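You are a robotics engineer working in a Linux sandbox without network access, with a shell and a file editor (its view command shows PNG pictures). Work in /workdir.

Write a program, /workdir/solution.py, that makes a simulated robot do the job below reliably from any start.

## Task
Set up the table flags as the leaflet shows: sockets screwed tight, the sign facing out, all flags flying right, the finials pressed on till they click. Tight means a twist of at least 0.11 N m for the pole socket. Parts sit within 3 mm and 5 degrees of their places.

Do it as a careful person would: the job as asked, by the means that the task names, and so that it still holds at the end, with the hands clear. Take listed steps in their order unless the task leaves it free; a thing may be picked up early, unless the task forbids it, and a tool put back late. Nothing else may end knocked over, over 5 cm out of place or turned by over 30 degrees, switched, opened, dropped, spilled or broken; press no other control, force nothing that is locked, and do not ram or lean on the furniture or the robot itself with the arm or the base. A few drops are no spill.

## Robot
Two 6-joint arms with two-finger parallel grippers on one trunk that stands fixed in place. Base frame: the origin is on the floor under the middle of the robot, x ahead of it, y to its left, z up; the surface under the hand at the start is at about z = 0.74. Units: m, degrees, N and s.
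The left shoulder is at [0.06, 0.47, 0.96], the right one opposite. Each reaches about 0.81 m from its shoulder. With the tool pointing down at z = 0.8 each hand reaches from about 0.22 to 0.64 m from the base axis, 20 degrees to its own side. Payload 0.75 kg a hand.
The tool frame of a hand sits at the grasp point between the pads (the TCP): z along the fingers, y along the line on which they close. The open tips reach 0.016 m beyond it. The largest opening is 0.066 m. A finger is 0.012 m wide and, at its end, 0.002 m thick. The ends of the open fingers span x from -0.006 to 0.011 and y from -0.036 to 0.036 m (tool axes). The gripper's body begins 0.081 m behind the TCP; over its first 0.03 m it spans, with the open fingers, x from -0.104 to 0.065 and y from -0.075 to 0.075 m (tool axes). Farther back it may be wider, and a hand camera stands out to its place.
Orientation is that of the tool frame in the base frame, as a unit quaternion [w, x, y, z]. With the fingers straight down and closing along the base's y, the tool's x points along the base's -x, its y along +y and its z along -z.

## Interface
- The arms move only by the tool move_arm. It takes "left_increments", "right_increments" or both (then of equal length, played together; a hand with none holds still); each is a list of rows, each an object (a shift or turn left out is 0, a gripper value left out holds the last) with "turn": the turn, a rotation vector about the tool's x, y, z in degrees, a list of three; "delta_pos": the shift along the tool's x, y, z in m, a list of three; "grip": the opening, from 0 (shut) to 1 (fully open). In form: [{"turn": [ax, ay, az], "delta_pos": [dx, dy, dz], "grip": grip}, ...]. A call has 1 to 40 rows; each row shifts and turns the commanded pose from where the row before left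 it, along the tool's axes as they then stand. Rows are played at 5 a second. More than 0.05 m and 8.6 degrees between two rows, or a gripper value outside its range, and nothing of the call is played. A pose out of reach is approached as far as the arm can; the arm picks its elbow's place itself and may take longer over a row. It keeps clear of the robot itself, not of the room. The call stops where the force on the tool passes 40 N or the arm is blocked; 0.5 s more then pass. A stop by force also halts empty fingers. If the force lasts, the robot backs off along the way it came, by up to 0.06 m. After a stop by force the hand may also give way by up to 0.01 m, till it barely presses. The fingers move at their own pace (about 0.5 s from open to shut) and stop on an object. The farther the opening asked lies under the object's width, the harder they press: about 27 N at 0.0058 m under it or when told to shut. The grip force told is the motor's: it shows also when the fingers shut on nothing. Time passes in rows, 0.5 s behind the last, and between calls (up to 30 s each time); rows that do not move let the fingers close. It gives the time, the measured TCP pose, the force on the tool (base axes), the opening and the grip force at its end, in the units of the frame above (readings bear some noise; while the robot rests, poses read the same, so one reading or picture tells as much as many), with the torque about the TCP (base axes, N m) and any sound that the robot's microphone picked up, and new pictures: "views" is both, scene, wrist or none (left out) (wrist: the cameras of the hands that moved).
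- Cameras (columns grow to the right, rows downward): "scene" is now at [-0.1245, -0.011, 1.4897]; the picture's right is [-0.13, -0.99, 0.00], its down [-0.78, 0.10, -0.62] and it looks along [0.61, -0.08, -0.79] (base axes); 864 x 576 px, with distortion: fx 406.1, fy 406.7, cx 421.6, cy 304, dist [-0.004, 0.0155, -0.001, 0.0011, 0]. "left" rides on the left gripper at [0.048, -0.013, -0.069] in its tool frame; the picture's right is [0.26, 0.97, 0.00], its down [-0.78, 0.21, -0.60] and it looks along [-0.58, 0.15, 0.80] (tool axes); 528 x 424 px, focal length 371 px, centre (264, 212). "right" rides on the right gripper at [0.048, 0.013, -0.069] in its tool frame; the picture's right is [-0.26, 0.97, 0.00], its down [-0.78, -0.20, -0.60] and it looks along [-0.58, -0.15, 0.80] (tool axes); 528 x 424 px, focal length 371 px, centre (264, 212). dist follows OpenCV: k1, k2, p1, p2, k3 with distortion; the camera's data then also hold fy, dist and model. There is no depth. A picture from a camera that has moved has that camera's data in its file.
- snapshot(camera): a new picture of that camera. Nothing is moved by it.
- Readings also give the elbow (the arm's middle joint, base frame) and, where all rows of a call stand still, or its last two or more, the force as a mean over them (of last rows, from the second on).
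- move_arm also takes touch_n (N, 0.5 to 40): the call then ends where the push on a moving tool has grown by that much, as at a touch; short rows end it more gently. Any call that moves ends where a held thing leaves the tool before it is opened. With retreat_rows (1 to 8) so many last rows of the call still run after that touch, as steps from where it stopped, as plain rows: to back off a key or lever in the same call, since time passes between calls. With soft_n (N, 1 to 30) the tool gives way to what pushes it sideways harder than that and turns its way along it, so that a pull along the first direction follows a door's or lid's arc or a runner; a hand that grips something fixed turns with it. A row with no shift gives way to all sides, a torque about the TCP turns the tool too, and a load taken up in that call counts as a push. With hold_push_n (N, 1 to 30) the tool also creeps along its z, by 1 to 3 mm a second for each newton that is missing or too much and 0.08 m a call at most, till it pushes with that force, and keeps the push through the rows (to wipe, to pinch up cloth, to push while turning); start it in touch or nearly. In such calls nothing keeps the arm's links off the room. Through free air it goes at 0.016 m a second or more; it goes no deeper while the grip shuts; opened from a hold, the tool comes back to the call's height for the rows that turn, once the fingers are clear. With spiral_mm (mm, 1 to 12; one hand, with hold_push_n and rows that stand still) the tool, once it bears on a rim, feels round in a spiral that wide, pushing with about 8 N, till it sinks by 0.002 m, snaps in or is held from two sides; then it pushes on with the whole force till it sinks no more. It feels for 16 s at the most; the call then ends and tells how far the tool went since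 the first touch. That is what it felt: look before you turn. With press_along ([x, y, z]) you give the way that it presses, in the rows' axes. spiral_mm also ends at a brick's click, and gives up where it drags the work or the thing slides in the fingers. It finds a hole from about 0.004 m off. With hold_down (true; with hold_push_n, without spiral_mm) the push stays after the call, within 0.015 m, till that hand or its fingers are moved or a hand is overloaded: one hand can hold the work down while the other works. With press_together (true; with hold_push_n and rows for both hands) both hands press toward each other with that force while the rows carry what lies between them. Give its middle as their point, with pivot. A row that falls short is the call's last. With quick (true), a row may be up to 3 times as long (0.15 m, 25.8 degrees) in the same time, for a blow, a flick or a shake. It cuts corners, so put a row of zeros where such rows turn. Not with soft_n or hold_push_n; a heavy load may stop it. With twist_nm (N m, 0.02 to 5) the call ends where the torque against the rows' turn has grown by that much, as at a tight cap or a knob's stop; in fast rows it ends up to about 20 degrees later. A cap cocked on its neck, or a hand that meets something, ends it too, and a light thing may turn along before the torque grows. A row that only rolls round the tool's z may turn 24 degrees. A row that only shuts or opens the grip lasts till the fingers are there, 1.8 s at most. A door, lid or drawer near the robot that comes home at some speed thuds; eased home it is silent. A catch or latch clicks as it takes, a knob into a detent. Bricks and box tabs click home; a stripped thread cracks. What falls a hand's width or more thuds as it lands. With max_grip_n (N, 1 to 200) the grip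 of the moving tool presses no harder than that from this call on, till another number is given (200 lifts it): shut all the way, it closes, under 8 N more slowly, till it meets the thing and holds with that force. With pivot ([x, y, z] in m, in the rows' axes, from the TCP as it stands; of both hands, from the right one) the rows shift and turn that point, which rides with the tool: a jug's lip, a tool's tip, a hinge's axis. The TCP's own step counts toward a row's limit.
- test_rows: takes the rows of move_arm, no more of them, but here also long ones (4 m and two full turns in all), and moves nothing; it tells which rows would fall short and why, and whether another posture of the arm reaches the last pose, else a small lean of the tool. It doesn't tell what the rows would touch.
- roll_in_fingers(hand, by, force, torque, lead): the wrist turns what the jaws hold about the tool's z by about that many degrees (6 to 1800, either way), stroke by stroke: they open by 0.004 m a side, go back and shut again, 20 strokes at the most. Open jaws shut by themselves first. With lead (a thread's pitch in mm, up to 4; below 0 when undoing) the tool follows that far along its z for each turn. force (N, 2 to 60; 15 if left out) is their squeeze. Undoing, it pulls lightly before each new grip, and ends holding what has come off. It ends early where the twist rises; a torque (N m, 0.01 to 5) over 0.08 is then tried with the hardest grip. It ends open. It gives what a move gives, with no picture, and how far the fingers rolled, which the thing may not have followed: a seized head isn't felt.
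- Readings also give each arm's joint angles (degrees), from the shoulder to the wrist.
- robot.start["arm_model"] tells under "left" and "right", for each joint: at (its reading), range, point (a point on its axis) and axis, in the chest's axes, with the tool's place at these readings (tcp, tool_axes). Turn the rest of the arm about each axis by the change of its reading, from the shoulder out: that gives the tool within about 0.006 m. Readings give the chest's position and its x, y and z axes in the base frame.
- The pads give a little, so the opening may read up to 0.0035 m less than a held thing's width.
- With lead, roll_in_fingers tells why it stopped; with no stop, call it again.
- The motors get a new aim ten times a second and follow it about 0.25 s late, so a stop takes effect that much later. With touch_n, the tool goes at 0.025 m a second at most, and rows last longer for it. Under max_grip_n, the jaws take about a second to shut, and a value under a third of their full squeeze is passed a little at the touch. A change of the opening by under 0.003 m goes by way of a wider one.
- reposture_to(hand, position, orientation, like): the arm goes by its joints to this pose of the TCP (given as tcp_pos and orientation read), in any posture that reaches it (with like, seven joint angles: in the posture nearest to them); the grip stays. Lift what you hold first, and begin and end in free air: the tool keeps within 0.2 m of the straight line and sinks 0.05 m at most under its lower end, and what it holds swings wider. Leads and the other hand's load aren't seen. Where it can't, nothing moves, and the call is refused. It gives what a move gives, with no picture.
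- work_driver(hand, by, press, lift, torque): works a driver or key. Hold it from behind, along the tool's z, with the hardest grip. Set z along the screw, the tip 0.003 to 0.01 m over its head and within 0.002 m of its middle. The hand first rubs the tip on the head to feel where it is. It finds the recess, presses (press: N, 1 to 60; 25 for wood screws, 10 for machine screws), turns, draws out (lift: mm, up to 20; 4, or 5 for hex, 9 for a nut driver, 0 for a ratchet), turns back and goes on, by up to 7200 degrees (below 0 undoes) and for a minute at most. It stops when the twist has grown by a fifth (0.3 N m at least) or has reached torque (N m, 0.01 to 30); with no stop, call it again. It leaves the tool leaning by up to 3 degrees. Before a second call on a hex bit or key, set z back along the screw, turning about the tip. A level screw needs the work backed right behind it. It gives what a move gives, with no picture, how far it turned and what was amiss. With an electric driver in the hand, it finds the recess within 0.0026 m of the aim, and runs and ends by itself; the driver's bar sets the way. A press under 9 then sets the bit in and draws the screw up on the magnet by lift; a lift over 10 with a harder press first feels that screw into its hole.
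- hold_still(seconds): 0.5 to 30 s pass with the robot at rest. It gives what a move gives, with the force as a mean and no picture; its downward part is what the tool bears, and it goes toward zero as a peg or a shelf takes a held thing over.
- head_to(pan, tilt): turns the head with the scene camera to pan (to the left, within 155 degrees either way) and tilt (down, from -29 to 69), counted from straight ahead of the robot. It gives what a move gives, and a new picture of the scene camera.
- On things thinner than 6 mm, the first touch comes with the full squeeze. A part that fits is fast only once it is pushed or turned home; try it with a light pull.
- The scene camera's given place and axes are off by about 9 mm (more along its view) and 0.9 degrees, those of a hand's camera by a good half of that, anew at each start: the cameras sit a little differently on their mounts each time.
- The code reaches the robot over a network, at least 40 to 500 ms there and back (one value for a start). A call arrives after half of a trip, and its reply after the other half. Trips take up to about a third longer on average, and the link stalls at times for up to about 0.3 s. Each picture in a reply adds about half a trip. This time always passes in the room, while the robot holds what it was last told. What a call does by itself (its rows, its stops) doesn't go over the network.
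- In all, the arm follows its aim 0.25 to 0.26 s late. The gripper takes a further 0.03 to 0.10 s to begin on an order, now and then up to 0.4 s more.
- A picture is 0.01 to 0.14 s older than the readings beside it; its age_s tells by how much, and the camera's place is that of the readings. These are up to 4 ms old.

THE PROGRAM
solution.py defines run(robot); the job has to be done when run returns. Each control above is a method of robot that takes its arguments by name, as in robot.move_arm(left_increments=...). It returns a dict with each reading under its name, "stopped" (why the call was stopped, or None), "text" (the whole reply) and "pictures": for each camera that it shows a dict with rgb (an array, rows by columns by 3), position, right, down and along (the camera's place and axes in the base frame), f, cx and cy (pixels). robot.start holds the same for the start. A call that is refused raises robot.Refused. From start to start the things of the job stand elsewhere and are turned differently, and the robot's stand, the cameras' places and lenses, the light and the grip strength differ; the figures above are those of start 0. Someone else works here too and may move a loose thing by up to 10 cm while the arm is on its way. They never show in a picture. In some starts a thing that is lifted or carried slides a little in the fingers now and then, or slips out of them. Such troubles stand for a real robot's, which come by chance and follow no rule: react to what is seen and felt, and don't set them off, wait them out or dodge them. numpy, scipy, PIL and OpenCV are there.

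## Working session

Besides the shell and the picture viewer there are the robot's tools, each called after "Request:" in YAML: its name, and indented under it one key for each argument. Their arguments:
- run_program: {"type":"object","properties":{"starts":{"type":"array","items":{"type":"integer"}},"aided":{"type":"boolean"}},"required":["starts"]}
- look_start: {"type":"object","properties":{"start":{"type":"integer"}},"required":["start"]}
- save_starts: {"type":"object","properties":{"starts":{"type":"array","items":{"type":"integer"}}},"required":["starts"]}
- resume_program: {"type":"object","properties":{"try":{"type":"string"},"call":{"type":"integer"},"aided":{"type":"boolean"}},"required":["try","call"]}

Start 0 reads:
time_s: 0.0
left_tcp_pos: [0.3421, 0.0875, 1.0283]
left_orientation: [-0.007, 0.003, 1.0, 0.009]
left_ft_force: [0.2, -0.2, 0.2]
left_ft_torque: [0.03, 0.03, 0.0]
left_opening: 0.0659
left_finger_force: 0.1
left_joint angles: [53.5, 25.0, 0.0, 61.0, 0.1, 95.4, 53.2]
left_elbow: [0.1663, 0.3236, 1.2053]
right_tcp_pos: [0.3376, -0.2473, 1.0381]
right_orientation: [-0.007, 0.001, 1.0, -0.006]
right_ft_force: [0.2, 0.6, -0.2]
right_ft_torque: [0.01, -0.01, 0.03]
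right_opening: 0.066
right_finger_force: 0.1
right_joint angles: [38.8, 0.2, 0.0, 94.0, 0.0, 87.0, 38.8]
right_elbow: [0.1074, -0.4338, 1.2623]
chest position: [-0.0, 0.0, 0.9599]
chest axes: [[1.0, -0.0004, 0.0], [0.0004, 1.0, 0.0], [0.0, 0.0, 1.0]]
head pan, tilt: [-7.6, 51.8]
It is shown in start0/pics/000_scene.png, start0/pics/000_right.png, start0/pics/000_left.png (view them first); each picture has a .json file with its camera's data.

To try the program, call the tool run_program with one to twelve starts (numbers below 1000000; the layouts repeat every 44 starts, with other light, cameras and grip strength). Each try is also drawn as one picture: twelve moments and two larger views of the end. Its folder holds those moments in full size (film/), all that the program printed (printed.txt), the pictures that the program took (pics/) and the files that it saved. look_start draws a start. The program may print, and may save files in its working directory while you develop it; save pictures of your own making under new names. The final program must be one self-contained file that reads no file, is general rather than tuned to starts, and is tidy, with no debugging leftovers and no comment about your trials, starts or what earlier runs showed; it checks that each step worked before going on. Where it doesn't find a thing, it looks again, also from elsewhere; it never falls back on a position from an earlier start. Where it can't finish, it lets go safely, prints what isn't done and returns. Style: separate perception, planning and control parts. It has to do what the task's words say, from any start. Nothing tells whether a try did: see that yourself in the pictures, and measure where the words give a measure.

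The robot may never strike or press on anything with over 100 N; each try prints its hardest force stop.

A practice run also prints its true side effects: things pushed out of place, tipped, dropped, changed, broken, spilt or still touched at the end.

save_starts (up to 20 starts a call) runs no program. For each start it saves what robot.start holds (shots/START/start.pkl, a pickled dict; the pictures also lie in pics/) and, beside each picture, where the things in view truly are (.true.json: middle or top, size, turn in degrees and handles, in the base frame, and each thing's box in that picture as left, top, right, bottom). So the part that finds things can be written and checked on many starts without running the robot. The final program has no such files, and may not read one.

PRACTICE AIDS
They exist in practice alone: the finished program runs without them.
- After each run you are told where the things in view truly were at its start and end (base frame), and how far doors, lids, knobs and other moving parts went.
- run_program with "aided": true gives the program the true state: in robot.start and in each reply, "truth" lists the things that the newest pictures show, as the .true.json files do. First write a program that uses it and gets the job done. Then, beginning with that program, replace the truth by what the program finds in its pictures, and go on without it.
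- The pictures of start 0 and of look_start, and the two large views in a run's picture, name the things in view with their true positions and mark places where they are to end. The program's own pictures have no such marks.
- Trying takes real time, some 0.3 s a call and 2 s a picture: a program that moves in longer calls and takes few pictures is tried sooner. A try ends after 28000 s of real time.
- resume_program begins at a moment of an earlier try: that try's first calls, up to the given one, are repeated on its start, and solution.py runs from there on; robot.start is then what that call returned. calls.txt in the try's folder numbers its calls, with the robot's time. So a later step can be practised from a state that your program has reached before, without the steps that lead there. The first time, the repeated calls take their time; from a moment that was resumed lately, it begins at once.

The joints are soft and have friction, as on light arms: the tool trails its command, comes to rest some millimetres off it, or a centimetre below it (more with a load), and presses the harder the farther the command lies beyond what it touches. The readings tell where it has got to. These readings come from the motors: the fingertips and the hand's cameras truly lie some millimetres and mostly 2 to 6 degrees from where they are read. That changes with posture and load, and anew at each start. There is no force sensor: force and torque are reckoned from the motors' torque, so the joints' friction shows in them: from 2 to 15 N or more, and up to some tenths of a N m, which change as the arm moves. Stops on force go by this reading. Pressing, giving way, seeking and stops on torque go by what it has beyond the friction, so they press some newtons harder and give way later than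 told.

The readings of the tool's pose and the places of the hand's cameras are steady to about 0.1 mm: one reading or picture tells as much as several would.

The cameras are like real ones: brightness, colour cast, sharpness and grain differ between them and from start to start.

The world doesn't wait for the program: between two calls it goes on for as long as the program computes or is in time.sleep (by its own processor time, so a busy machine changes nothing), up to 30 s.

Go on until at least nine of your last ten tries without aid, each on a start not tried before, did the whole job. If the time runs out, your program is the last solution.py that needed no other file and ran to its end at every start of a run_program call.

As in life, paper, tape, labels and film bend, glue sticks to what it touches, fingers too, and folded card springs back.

```bash
cd /workdir; ls -laR . | head -50; cat start0/pics/*.json; nproc; free -g; python3 -c "import cv2, numpy, scipy, sys; print(cv2.__version__, numpy.__version__, scipy.__version__, sys.version)"
```

```text
.:
total 16
drwxr-xr-x  4 agent agent 4096 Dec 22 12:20 .
drwxr-xr-x 22 root  root  4096 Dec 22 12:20 ..
drwxr-xr-x  2 agent agent 4096 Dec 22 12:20 pics
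drwxr-xr-x  3 agent agent 4096 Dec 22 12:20 start0

./pics:
total 8
drwxr-xr-x 2 agent agent 4096 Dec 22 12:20 .
drwxr-xr-x 4 agent agent 4096 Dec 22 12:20 ..

./start0:
total 12
drwxr-xr-x 3 agent agent 4096 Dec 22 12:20 .
drwxr-xr-x 4 agent agent 4096 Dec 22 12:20 ..
drwxr-xr-x 2 agent agent 4096 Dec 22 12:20 pics

./start0/pics:
total 1160
drwxr-xr-x 2 agent agent   4096 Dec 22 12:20 .
drwxr-xr-x 3 agent agent   4096 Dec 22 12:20 ..
-rw-r--r-- 1 agent agent    197 Jan  1  1970 000_left.json
-rw-r--r-- 1 agent agent 270529 Jan  1  1970 000_left.png
-rw-r--r-- 1 agent agent    199 Jan  1  1970 000_right.json
-rw-r--r-- 1 agent agent 289870 Jan  1  1970 000_right.png
-rw-r--r-- 1 agent agent    277 Jan  1  1970 000_scene.json
-rw-r--r-- 1 agent agent 599188 Jan  1  1970 000_scene.png
{"position": [0.2956, 0.0734, 1.0984], "right": [-0.2508, 0.9678, 0.0209], "down": [0.7854, 0.1908, 0.5888], "along": [0.5659, 0.1641, -0.808], "f": 371.0, "cx": 264.0, "cy": 212.0, "age_s": 0.115}{"position": [0.2911, -0.234, 1.1087], "right": [0.2562, 0.9665, -0.0157], "down": [0.7841, -0.1983, 0.5882], "along": [0.5654, -0.163, -0.8086], "f": 371.0, "cx": 264.0, "cy": 212.0, "age_s": 0.101}{"position": [-0.1245, -0.011, 1.4897], "right": [-0.1334, -0.9911, 0.0], "down": [-0.7786, 0.1048, -0.6187], "along": [0.6132, -0.0826, -0.7856], "f": 406.1, "cx": 421.6, "cy": 304.0, "fy": 406.7, "dist": [-0.004, 0.0155, -0.001, 0.0011, 0], "model": "radial", "age_s": 0.112}2
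               total        used        free      shared  buff/cache   available
Mem:               3           0           3           0           0           3
Swap:              0           0           0
4.12.0 2.3.5 1.16.1 3.13.15 (main, Aug  5 2026, 12:25:43) [GCC 15.3.0]
```

View /workdir/start0/pics/000_scene.png

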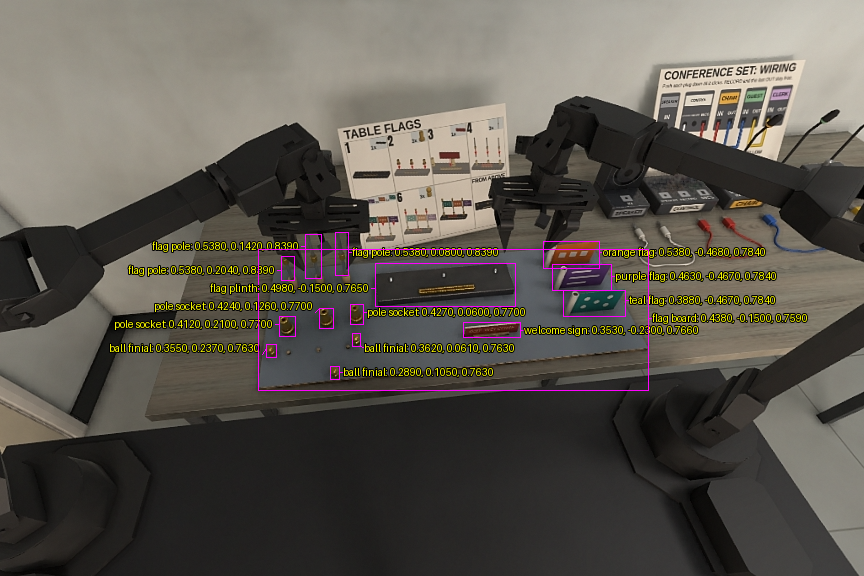

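View /workdir/start0/pics/000_right.png

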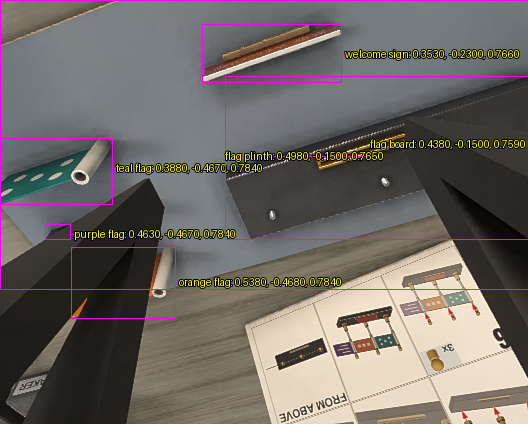

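View /workdir/start0/pics/000_left.png

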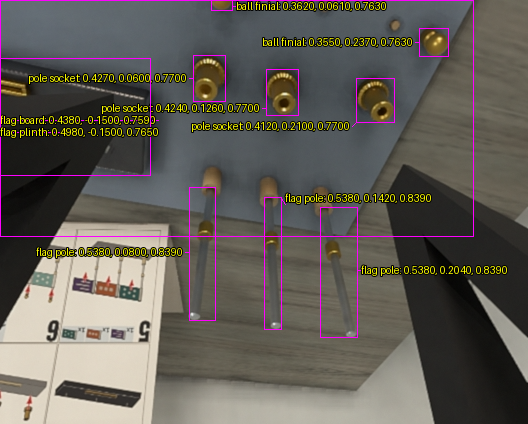

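Request:
save_starts:
  starts: [0,1,2,3,4,5,6,7,8,9,10,11,12,13,14,15,16,17,18,19]

```text
shots/0: start.pkl, pics/000_scene.true.json, pics/000_right.true.json, pics/000_left.true.json
shots/1: start.pkl, pics/000_scene.true.json, pics/000_right.true.json, pics/000_left.true.json
shots/2: start.pkl, pics/000_scene.true.json, pics/000_right.true.json, pics/000_left.true.json
shots/3: start.pkl, pics/000_scene.true.json, pics/000_right.true.json, pics/000_left.true.json
shots/4: start.pkl, pics/000_scene.true.json, pics/000_right.true.json, pics/000_left.true.json
shots/5: start.pkl, pics/000_scene.true.json, pics/000_right.true.json, pics/000_left.true.json
shots/6: start.pkl, pics/000_scene.true.json, pics/000_right.true.json, pics/000_left.true.json
shots/7: start.pkl, pics/000_scene.true.json, pics/000_right.true.json, pics/000_left.true.json
shots/8: start.pkl, pics/000_scene.true.json, pics/000_right.true.json, pics/000_left.true.json
shots/9: start.pkl, pics/000_scene.true.json, pics/000_right.true.json, pics/000_left.true.json
shots/10: start.pkl, pics/000_scene.true.json, pics/000_right.true.json, pics/000_left.true.json
shots/11: start.pkl, pics/000_scene.true.json, pics/000_right.true.json, pics/000_left.true.json
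shots/12: start.pkl, pics/000_scene.true.json, pics/000_right.true.json, pics/000_left.true.json
shots/13: start.pkl, pics/000_scene.true.json, pics/000_right.true.json, pics/000_left.true.json
shots/14: start.pkl, pics/000_scene.true.json, pics/000_right.true.json, pics/000_left.true.json
shots/15: start.pkl, pics/000_scene.true.json, pics/000_right.true.json, pics/000_left.true.json
shots/16: start.pkl, pics/000_scene.true.json, pics/000_right.true.json, pics/000_left.true.json
shots/17: start.pkl, pics/000_scene.true.json, pics/000_right.true.json, pics/000_left.true.json
shots/18: start.pkl, pics/000_scene.true.json, pics/000_right.true.json, pics/000_left.true.json
shots/19: start.pkl, pics/000_scene.true.json, pics/000_right.true.json, pics/000_left.true.json
```

Request:
look_start:
  start: 1

```text
time_s: 0.0
left_tcp_pos: [0.3843, 0.2612, 1.0677]
left_orientation: [-0.008, 0.002, 1.0, 0.004]
left_ft_force: [-0.2, 0.5, 0.4]
left_ft_torque: [-0.01, -0.02, 0.02]
left_opening: 0.066
left_finger_force: 0.1
left_joint angles: [32.7, 5.8, 0.0, 81.3, 0.2, 93.9, 32.4]
left_elbow: [0.1338, 0.4238, 1.253]
right_tcp_pos: [0.338, -0.0993, 1.0436]
right_orientation: [-0.007, -0.002, 1.0, -0.01]
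right_ft_force: [-0.8, -0.2, -0.1]
right_ft_torque: [-0.01, 0.02, 0.02]
right_opening: 0.066
right_finger_force: 0.1
right_joint angles: [53.1, 22.4, 0.0, 62.1, 0.0, 96.8, 52.8]
right_elbow: [0.1625, -0.3355, 1.2139]
chest position: [0.0, 0.0, 0.9602]
chest axes: [[1.0, -0.0004, 0.0], [0.0004, 1.0, 0.0], [0.0, 0.0, 1.0]]
head pan, tilt: [-0.2, 52.2]
pictures: runs/002_start1/pics/000_scene.png, runs/002_start1/pics/000_right.png, runs/002_start1/pics/000_left.png
```

```bash
cd /workdir; ls shots/0 shots/0/pics; cat shots/0/pics/000_scene.true.json; echo; python3 -c "
import pickle
d=pickle.load(open('shots/0/start.pkl','rb'))
for k,v in d.items():
    if k=='pictures':
        for c,p in v.items(): print(c,{a:(b if a!='rgb' else b.shape) for a,b in p.items()})
    else: print(k,repr(v))
"
```

```text
shots/0:
pics
start.pkl

shots/0/pics:
000_left.json
000_left.png
000_left.true.json
000_right.json
000_right.png
000_right.true.json
000_scene.json
000_scene.png
000_scene.true.json
{"time_s": 0.0, "things": [{"name": "flag pole", "centre": [0.538, 0.08, 0.839], "size": [0.014, 0.014, 0.18], "yaw": -90.0, "tilt": 0, "foot_top_z": [0.749, 0.929], "box": [335, 232, 348, 275]}, {"name": "teal flag", "centre": [0.388, -0.467, 0.784], "size": [0.119, 0.014, 0.07], "yaw": -90.0, "tilt": 0, "foot_top_z": [0.749, 0.819], "box": [563, 290, 625, 316]}, {"name": "flag pole", "centre": [0.538, 0.142, 0.839], "size": [0.014, 0.014, 0.18], "yaw": -90.0, "tilt": 0, "foot_top_z": [0.749, 0.929], "box": [305, 234, 321, 278]}, {"name": "orange flag", "centre": [0.538, -0.468, 0.784], "size": [0.119, 0.014, 0.07], "yaw": -90.0, "tilt": 0, "foot_top_z": [0.749, 0.819], "box": [543, 241, 599, 268]}, {"name": "flag pole", "centre": [0.538, 0.204, 0.839], "size": [0.014, 0.014, 0.18], "yaw": -90.0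, "tilt": 0, "foot_top_z": [0.749, 0.929], "box": [281, 256, 294, 280]}, {"name": "purple flag", "centre": [0.463, -0.467, 0.784], "size": [0.119, 0.014, 0.07], "yaw": -90.0, "tilt": 0, "foot_top_z": [0.749, 0.819], "box": [552, 264, 611, 290]}, {"name": "welcome sign", "centre": [0.353, -0.23, 0.766], "size": [0.12, 0.004, 0.034], "yaw": -90.0, "tilt": 0, "foot_top_z": [0.749, 0.783], "box": [463, 322, 520, 337]}, {"name": "pole socket", "centre": [0.427, 0.06, 0.77], "size": [0.028, 0.027, 0.042], "yaw": 111.0, "tilt": 0, "foot_top_z": [0.749, 0.791], "box": [350, 304, 363, 324]}, {"name": "ball finial", "centre": [0.362, 0.061, 0.763], "size": [0.017, 0.017, 0.029], "yaw": -112.0, "tilt": 0, "foot_top_z": [0.749, 0.778], "box": [352, 333, 360, 346]}, {"name": "pole socket", "centre": [0.424, 0.126, 0.77], "size": [0.028, 0.027, 0.042], "yaw": 178.0, "tilt": 0, "foot_top_z": [0.749, 0.791], "box": [319, 308, 333, 328]}, {"name": "ball finial", "centre": [0.289, 0.105, 0.763], "size": [0.017, 0.017, 0.029], "yaw": 13.0, "tilt": 0, "foot_top_z": [0.749, 0.778], "box": [330, 366, 339, 379]}, {"name": "pole socket", "centre": [0.412, 0.21, 0.77], "size": [0.028, 0.027, 0.042], "yaw": -109.0, "tilt": 0, "foot_top_z": [0.749, 0.791], "box": [279, 316, 295, 336]}, {"name": "ball finial", "centre": [0.355, 0.237, 0.763], "size": [0.017, 0.017, 0.029], "yaw": -111.0, "tilt": 0, "foot_top_z": [0.749, 0.778], "box": [266, 344, 276, 357]}, {"name": "flag board", "centre": [0.438, -0.15, 0.759], "size": [0.82, 0.32, 0.039], "yaw": -90.0, "tilt": 0, "foot_top_z": [0.74, 0.779], "box": [258, 249, 648, 390]}, {"name": "flag plinth", "centre": [0.498, -0.15, 0.765], "size": [0.32, 0.085, 0.032], "yaw": -90.0, "tilt": 0, "foot_top_z": [0.749, 0.781], "box": [375, 263, 515, 306]}]}
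stopped None
text 'time_s: 0.0\nleft_tcp_pos: [0.3421, 0.0875, 1.0283]\nleft_orientation: [-0.007, 0.003, 1.0, 0.009]\nleft_ft_force: [0.2, -0.2, 0.2]\nleft_ft_torque: [0.03, 0.03, 0.0]\nleft_opening: 0.0659\nleft_finger_force: 0.1\nleft_joint angles: [53.5, 25.0, 0.0, 61.0, 0.1, 95.4, 53.2]\nleft_elbow: [0.1663, 0.3236, 1.2053]\nright_tcp_pos: [0.3376, -0.2473, 1.0381]\nright_orientation: [-0.007, 0.001, 1.0, -0.006]\nright_ft_force: [0.2, 0.6, -0.2]\nright_ft_torque: [0.01, -0.01, 0.03]\nright_opening: 0.066\nright_finger_force: 0.1\nright_joint angles: [38.8, 0.2, 0.0, 94.0, 0.0, 87.0, 38.8]\nright_elbow: [0.1074, -0.4338, 1.2623]\nchest position: [-0.0, 0.0, 0.9599]\nchest axes: [[1.0, -0.0004, 0.0], [0.0004, 1.0, 0.0], [0.0, 0.0, 1.0]]\nhead pan, tilt: [-7.6, 51.8]'
time_s 0.0
left_tcp_pos [0.3421, 0.0875, 1.0283]
left_orientation [-0.007, 0.003, 1.0, 0.009]
left_ft_force [0.2, -0.2, 0.2]
left_ft_torque [0.03, 0.03, 0.0]
left_opening 0.0659
left_finger_force 0.1
left_joint angles [53.5, 25.0, 0.0, 61.0, 0.1, 95.4, 53.2]
left_elbow [0.1663, 0.3236, 1.2053]
right_tcp_pos [0.3376, -0.2473, 1.0381]
right_orientation [-0.007, 0.001, 1.0, -0.006]
right_ft_force [0.2, 0.6, -0.2]
right_ft_torque [0.01, -0.01, 0.03]
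right_opening 0.066
right_finger_force 0.1
right_joint angles [38.8, 0.2, 0.0, 94.0, 0.0, 87.0, 38.8]
right_elbow [0.1074, -0.4338, 1.2623]
chest position [-0.0, 0.0, 0.9599]
chest axes [[1.0, -0.0004, 0.0], [0.0004, 1.0, 0.0], [0.0, 0.0, 1.0]]
head pan, tilt [-7.6, 51.8]
scene {'position': array([-0.1245, -0.011 ,  1.4897]), 'right': array([-0.1334, -0.9911,  0.    ]), 'down': array([-0.7786,  0.1048, -0.6187]), 'along': array([ 0.6132, -0.0826, -0.7856]), 'f': 406.1, 'cx': 421.6, 'cy': 304.0, 'fy': 406.7, 'dist': array([-0.004 ,  0.0155, -0.001 ,  0.0011,  0.    ]), 'model': 'radial', 'age_s': 0.112, 'rgb': (576, 864, 3)}
right {'position': array([ 0.2911, -0.234 ,  1.1087]), 'right': array([ 0.2562,  0.9665, -0.0157]), 'down': array([ 0.7841, -0.1983,  0.5882]), 'along': array([ 0.5654, -0.163 , -0.8086]), 'f': 371.0, 'cx': 264.0, 'cy': 212.0, 'age_s': 0.101, 'rgb': (424, 528, 3)}
left {'position': array([0.2956, 0.0734, 1.0984]), 'right': array([-0.2508,  0.9678,  0.0209]), 'down': array([0.7854, 0.1908, 0.5888]), 'along': array([ 0.5659,  0.1641, -0.808 ]), 'f': 371.0, 'cx': 264.0, 'cy': 212.0, 'age_s': 0.115, 'rgb': (424, 528, 3)}
arm_model {'left': {'at': [53.54, 24.96, 0.0, 60.99, 0.11, 95.38, 53.21], 'range': [[-175.0, 175.0], [-104.0, 70.0], [0.0, 0.0], [2.0, 178.0], [-175.0, 175.0], [-105.0, 126.0], [-175.0, 175.0]], 'point': [[0.06, 0.47, -0.0481], [0.06, 0.47, 0.0], [0.06, 0.47, 0.0], [0.1673, 0.3247, 0.2468], [0.2859, 0.1643, 0.2609], [0.3451, 0.084, 0.268], [0.3435, 0.0859, 0.1633]], 'axis': [[0.0, 0.0, -1.0], [0.8043, 0.5942, 0.0], [0.0, 0.0, 0.0], [0.8043, 0.5942, 0.0], [-0.5927, 0.8023, -0.0705], [0.8044, 0.5941, -0.0019], [0.0153, -0.0176, 0.9997]], 'slides': [False, False, False, False, False, False, False], 'tcp': [0.3421, 0.0876, 0.0683], 'tool_axes':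 [[-0.9999, 0.0051, 0.0146], [0.0053, 0.9998, 0.0176], [-0.0145, 0.0176, -0.9997]]}, 'right': {'at': [38.78, 0.17, 0.0, 94.0, -0.03, 86.96, 38.77], 'range': [[-175.0, 175.0], [-104.0, 70.0], [0.0, 0.0], [2.0, 178.0], [-175.0, 175.0], [-105.0, 126.0], [-175.0, 175.0]], 'point': [[0.06, -0.47, -0.048], [0.06, -0.47, 0.0], [0.06, -0.47, 0.0], [0.1071, -0.4321, 0.2998], [0.2626, -0.3072, 0.2853], [0.3404, -0.2448, 0.278], [0.3388, -0.2461, 0.1733]], 'axis': [[0.0, 0.0, 1.0], [-0.6263, 0.7796, 0.0], [0.0, 0.0, 0.0], [-0.6263, 0.7796, 0.0], [0.7775, 0.6246, -0.0728], [-0.6263, 0.7796, -0.0006], [-0.0151, -0.0128, -0.9998]], 'slides': [False, False, False, False, False, False, False], 'tcp': [0.3375, -0.2473, 0.0783], 'tool_axes': [[-0.9999, 0.0008, 0.0143], [0.0006, 0.9999, -0.0129], [-0.0143, -0.0128, -0.9998]]}}
```

View /workdir/runs/002_start1/pics/000_scene.png

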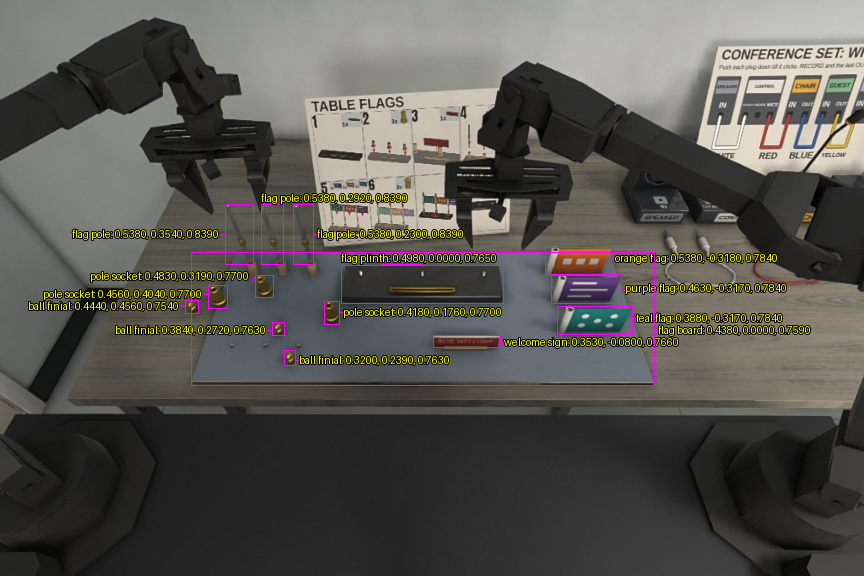

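Request:
save_starts:
  starts: [20,21,22,23,24,25,26,27,28,29,30,31,32,33,34,35,36,37,38,39]

```text
shots/20: start.pkl, pics/000_scene.true.json, pics/000_right.true.json, pics/000_left.true.json
shots/21: start.pkl, pics/000_scene.true.json, pics/000_right.true.json, pics/000_left.true.json
shots/22: start.pkl, pics/000_scene.true.json, pics/000_right.true.json, pics/000_left.true.json
shots/23: start.pkl, pics/000_scene.true.json, pics/000_right.true.json, pics/000_left.true.json
shots/24: start.pkl, pics/000_scene.true.json, pics/000_right.true.json, pics/000_left.true.json
shots/25: start.pkl, pics/000_scene.true.json, pics/000_right.true.json, pics/000_left.true.json
shots/26: start.pkl, pics/000_scene.true.json, pics/000_right.true.json, pics/000_left.true.json
shots/27: start.pkl, pics/000_scene.true.json, pics/000_right.true.json, pics/000_left.true.json
shots/28: start.pkl, pics/000_scene.true.json, pics/000_right.true.json, pics/000_left.true.json
shots/29: start.pkl, pics/000_scene.true.json, pics/000_right.true.json, pics/000_left.true.json
shots/30: start.pkl, pics/000_scene.true.json, pics/000_right.true.json, pics/000_left.true.json
shots/31: start.pkl, pics/000_scene.true.json, pics/000_right.true.json, pics/000_left.true.json
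shots/32: start.pkl, pics/000_scene.true.json, pics/000_right.true.json, pics/000_left.true.json
shots/33: start.pkl, pics/000_scene.true.json, pics/000_right.true.json, pics/000_left.true.json
shots/34: start.pkl, pics/000_scene.true.json, pics/000_right.true.json, pics/000_left.true.json
shots/35: start.pkl, pics/000_scene.true.json, pics/000_right.true.json, pics/000_left.true.json
shots/36: start.pkl, pics/000_scene.true.json, pics/000_right.true.json, pics/000_left.true.json
shots/37: start.pkl, pics/000_scene.true.json, pics/000_right.true.json, pics/000_left.true.json
shots/38: start.pkl, pics/000_scene.true.json, pics/000_right.true.json, pics/000_left.true.json
shots/39: start.pkl, pics/000_scene.true.json, pics/000_right.true.json, pics/000_left.true.json
```

Request:
save_starts:
  starts: [40,41,42,43,44,45,46,47]

```text
shots/40: start.pkl, pics/000_scene.true.json, pics/000_right.true.json, pics/000_left.true.json
shots/41: start.pkl, pics/000_scene.true.json, pics/000_right.true.json, pics/000_left.true.json
shots/42: start.pkl, pics/000_scene.true.json, pics/000_right.true.json, pics/000_left.true.json
shots/43: start.pkl, pics/000_scene.true.json, pics/000_right.true.json, pics/000_left.true.json
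shots/44: start.pkl, pics/000_scene.true.json, pics/000_right.true.json, pics/000_left.true.json
shots/45: start.pkl, pics/000_scene.true.json, pics/000_right.true.json, pics/000_left.true.json
shots/46: start.pkl, pics/000_scene.true.json, pics/000_right.true.json, pics/000_left.true.json
shots/47: start.pkl, pics/000_scene.true.json, pics/000_right.true.json, pics/000_left.true.json
```

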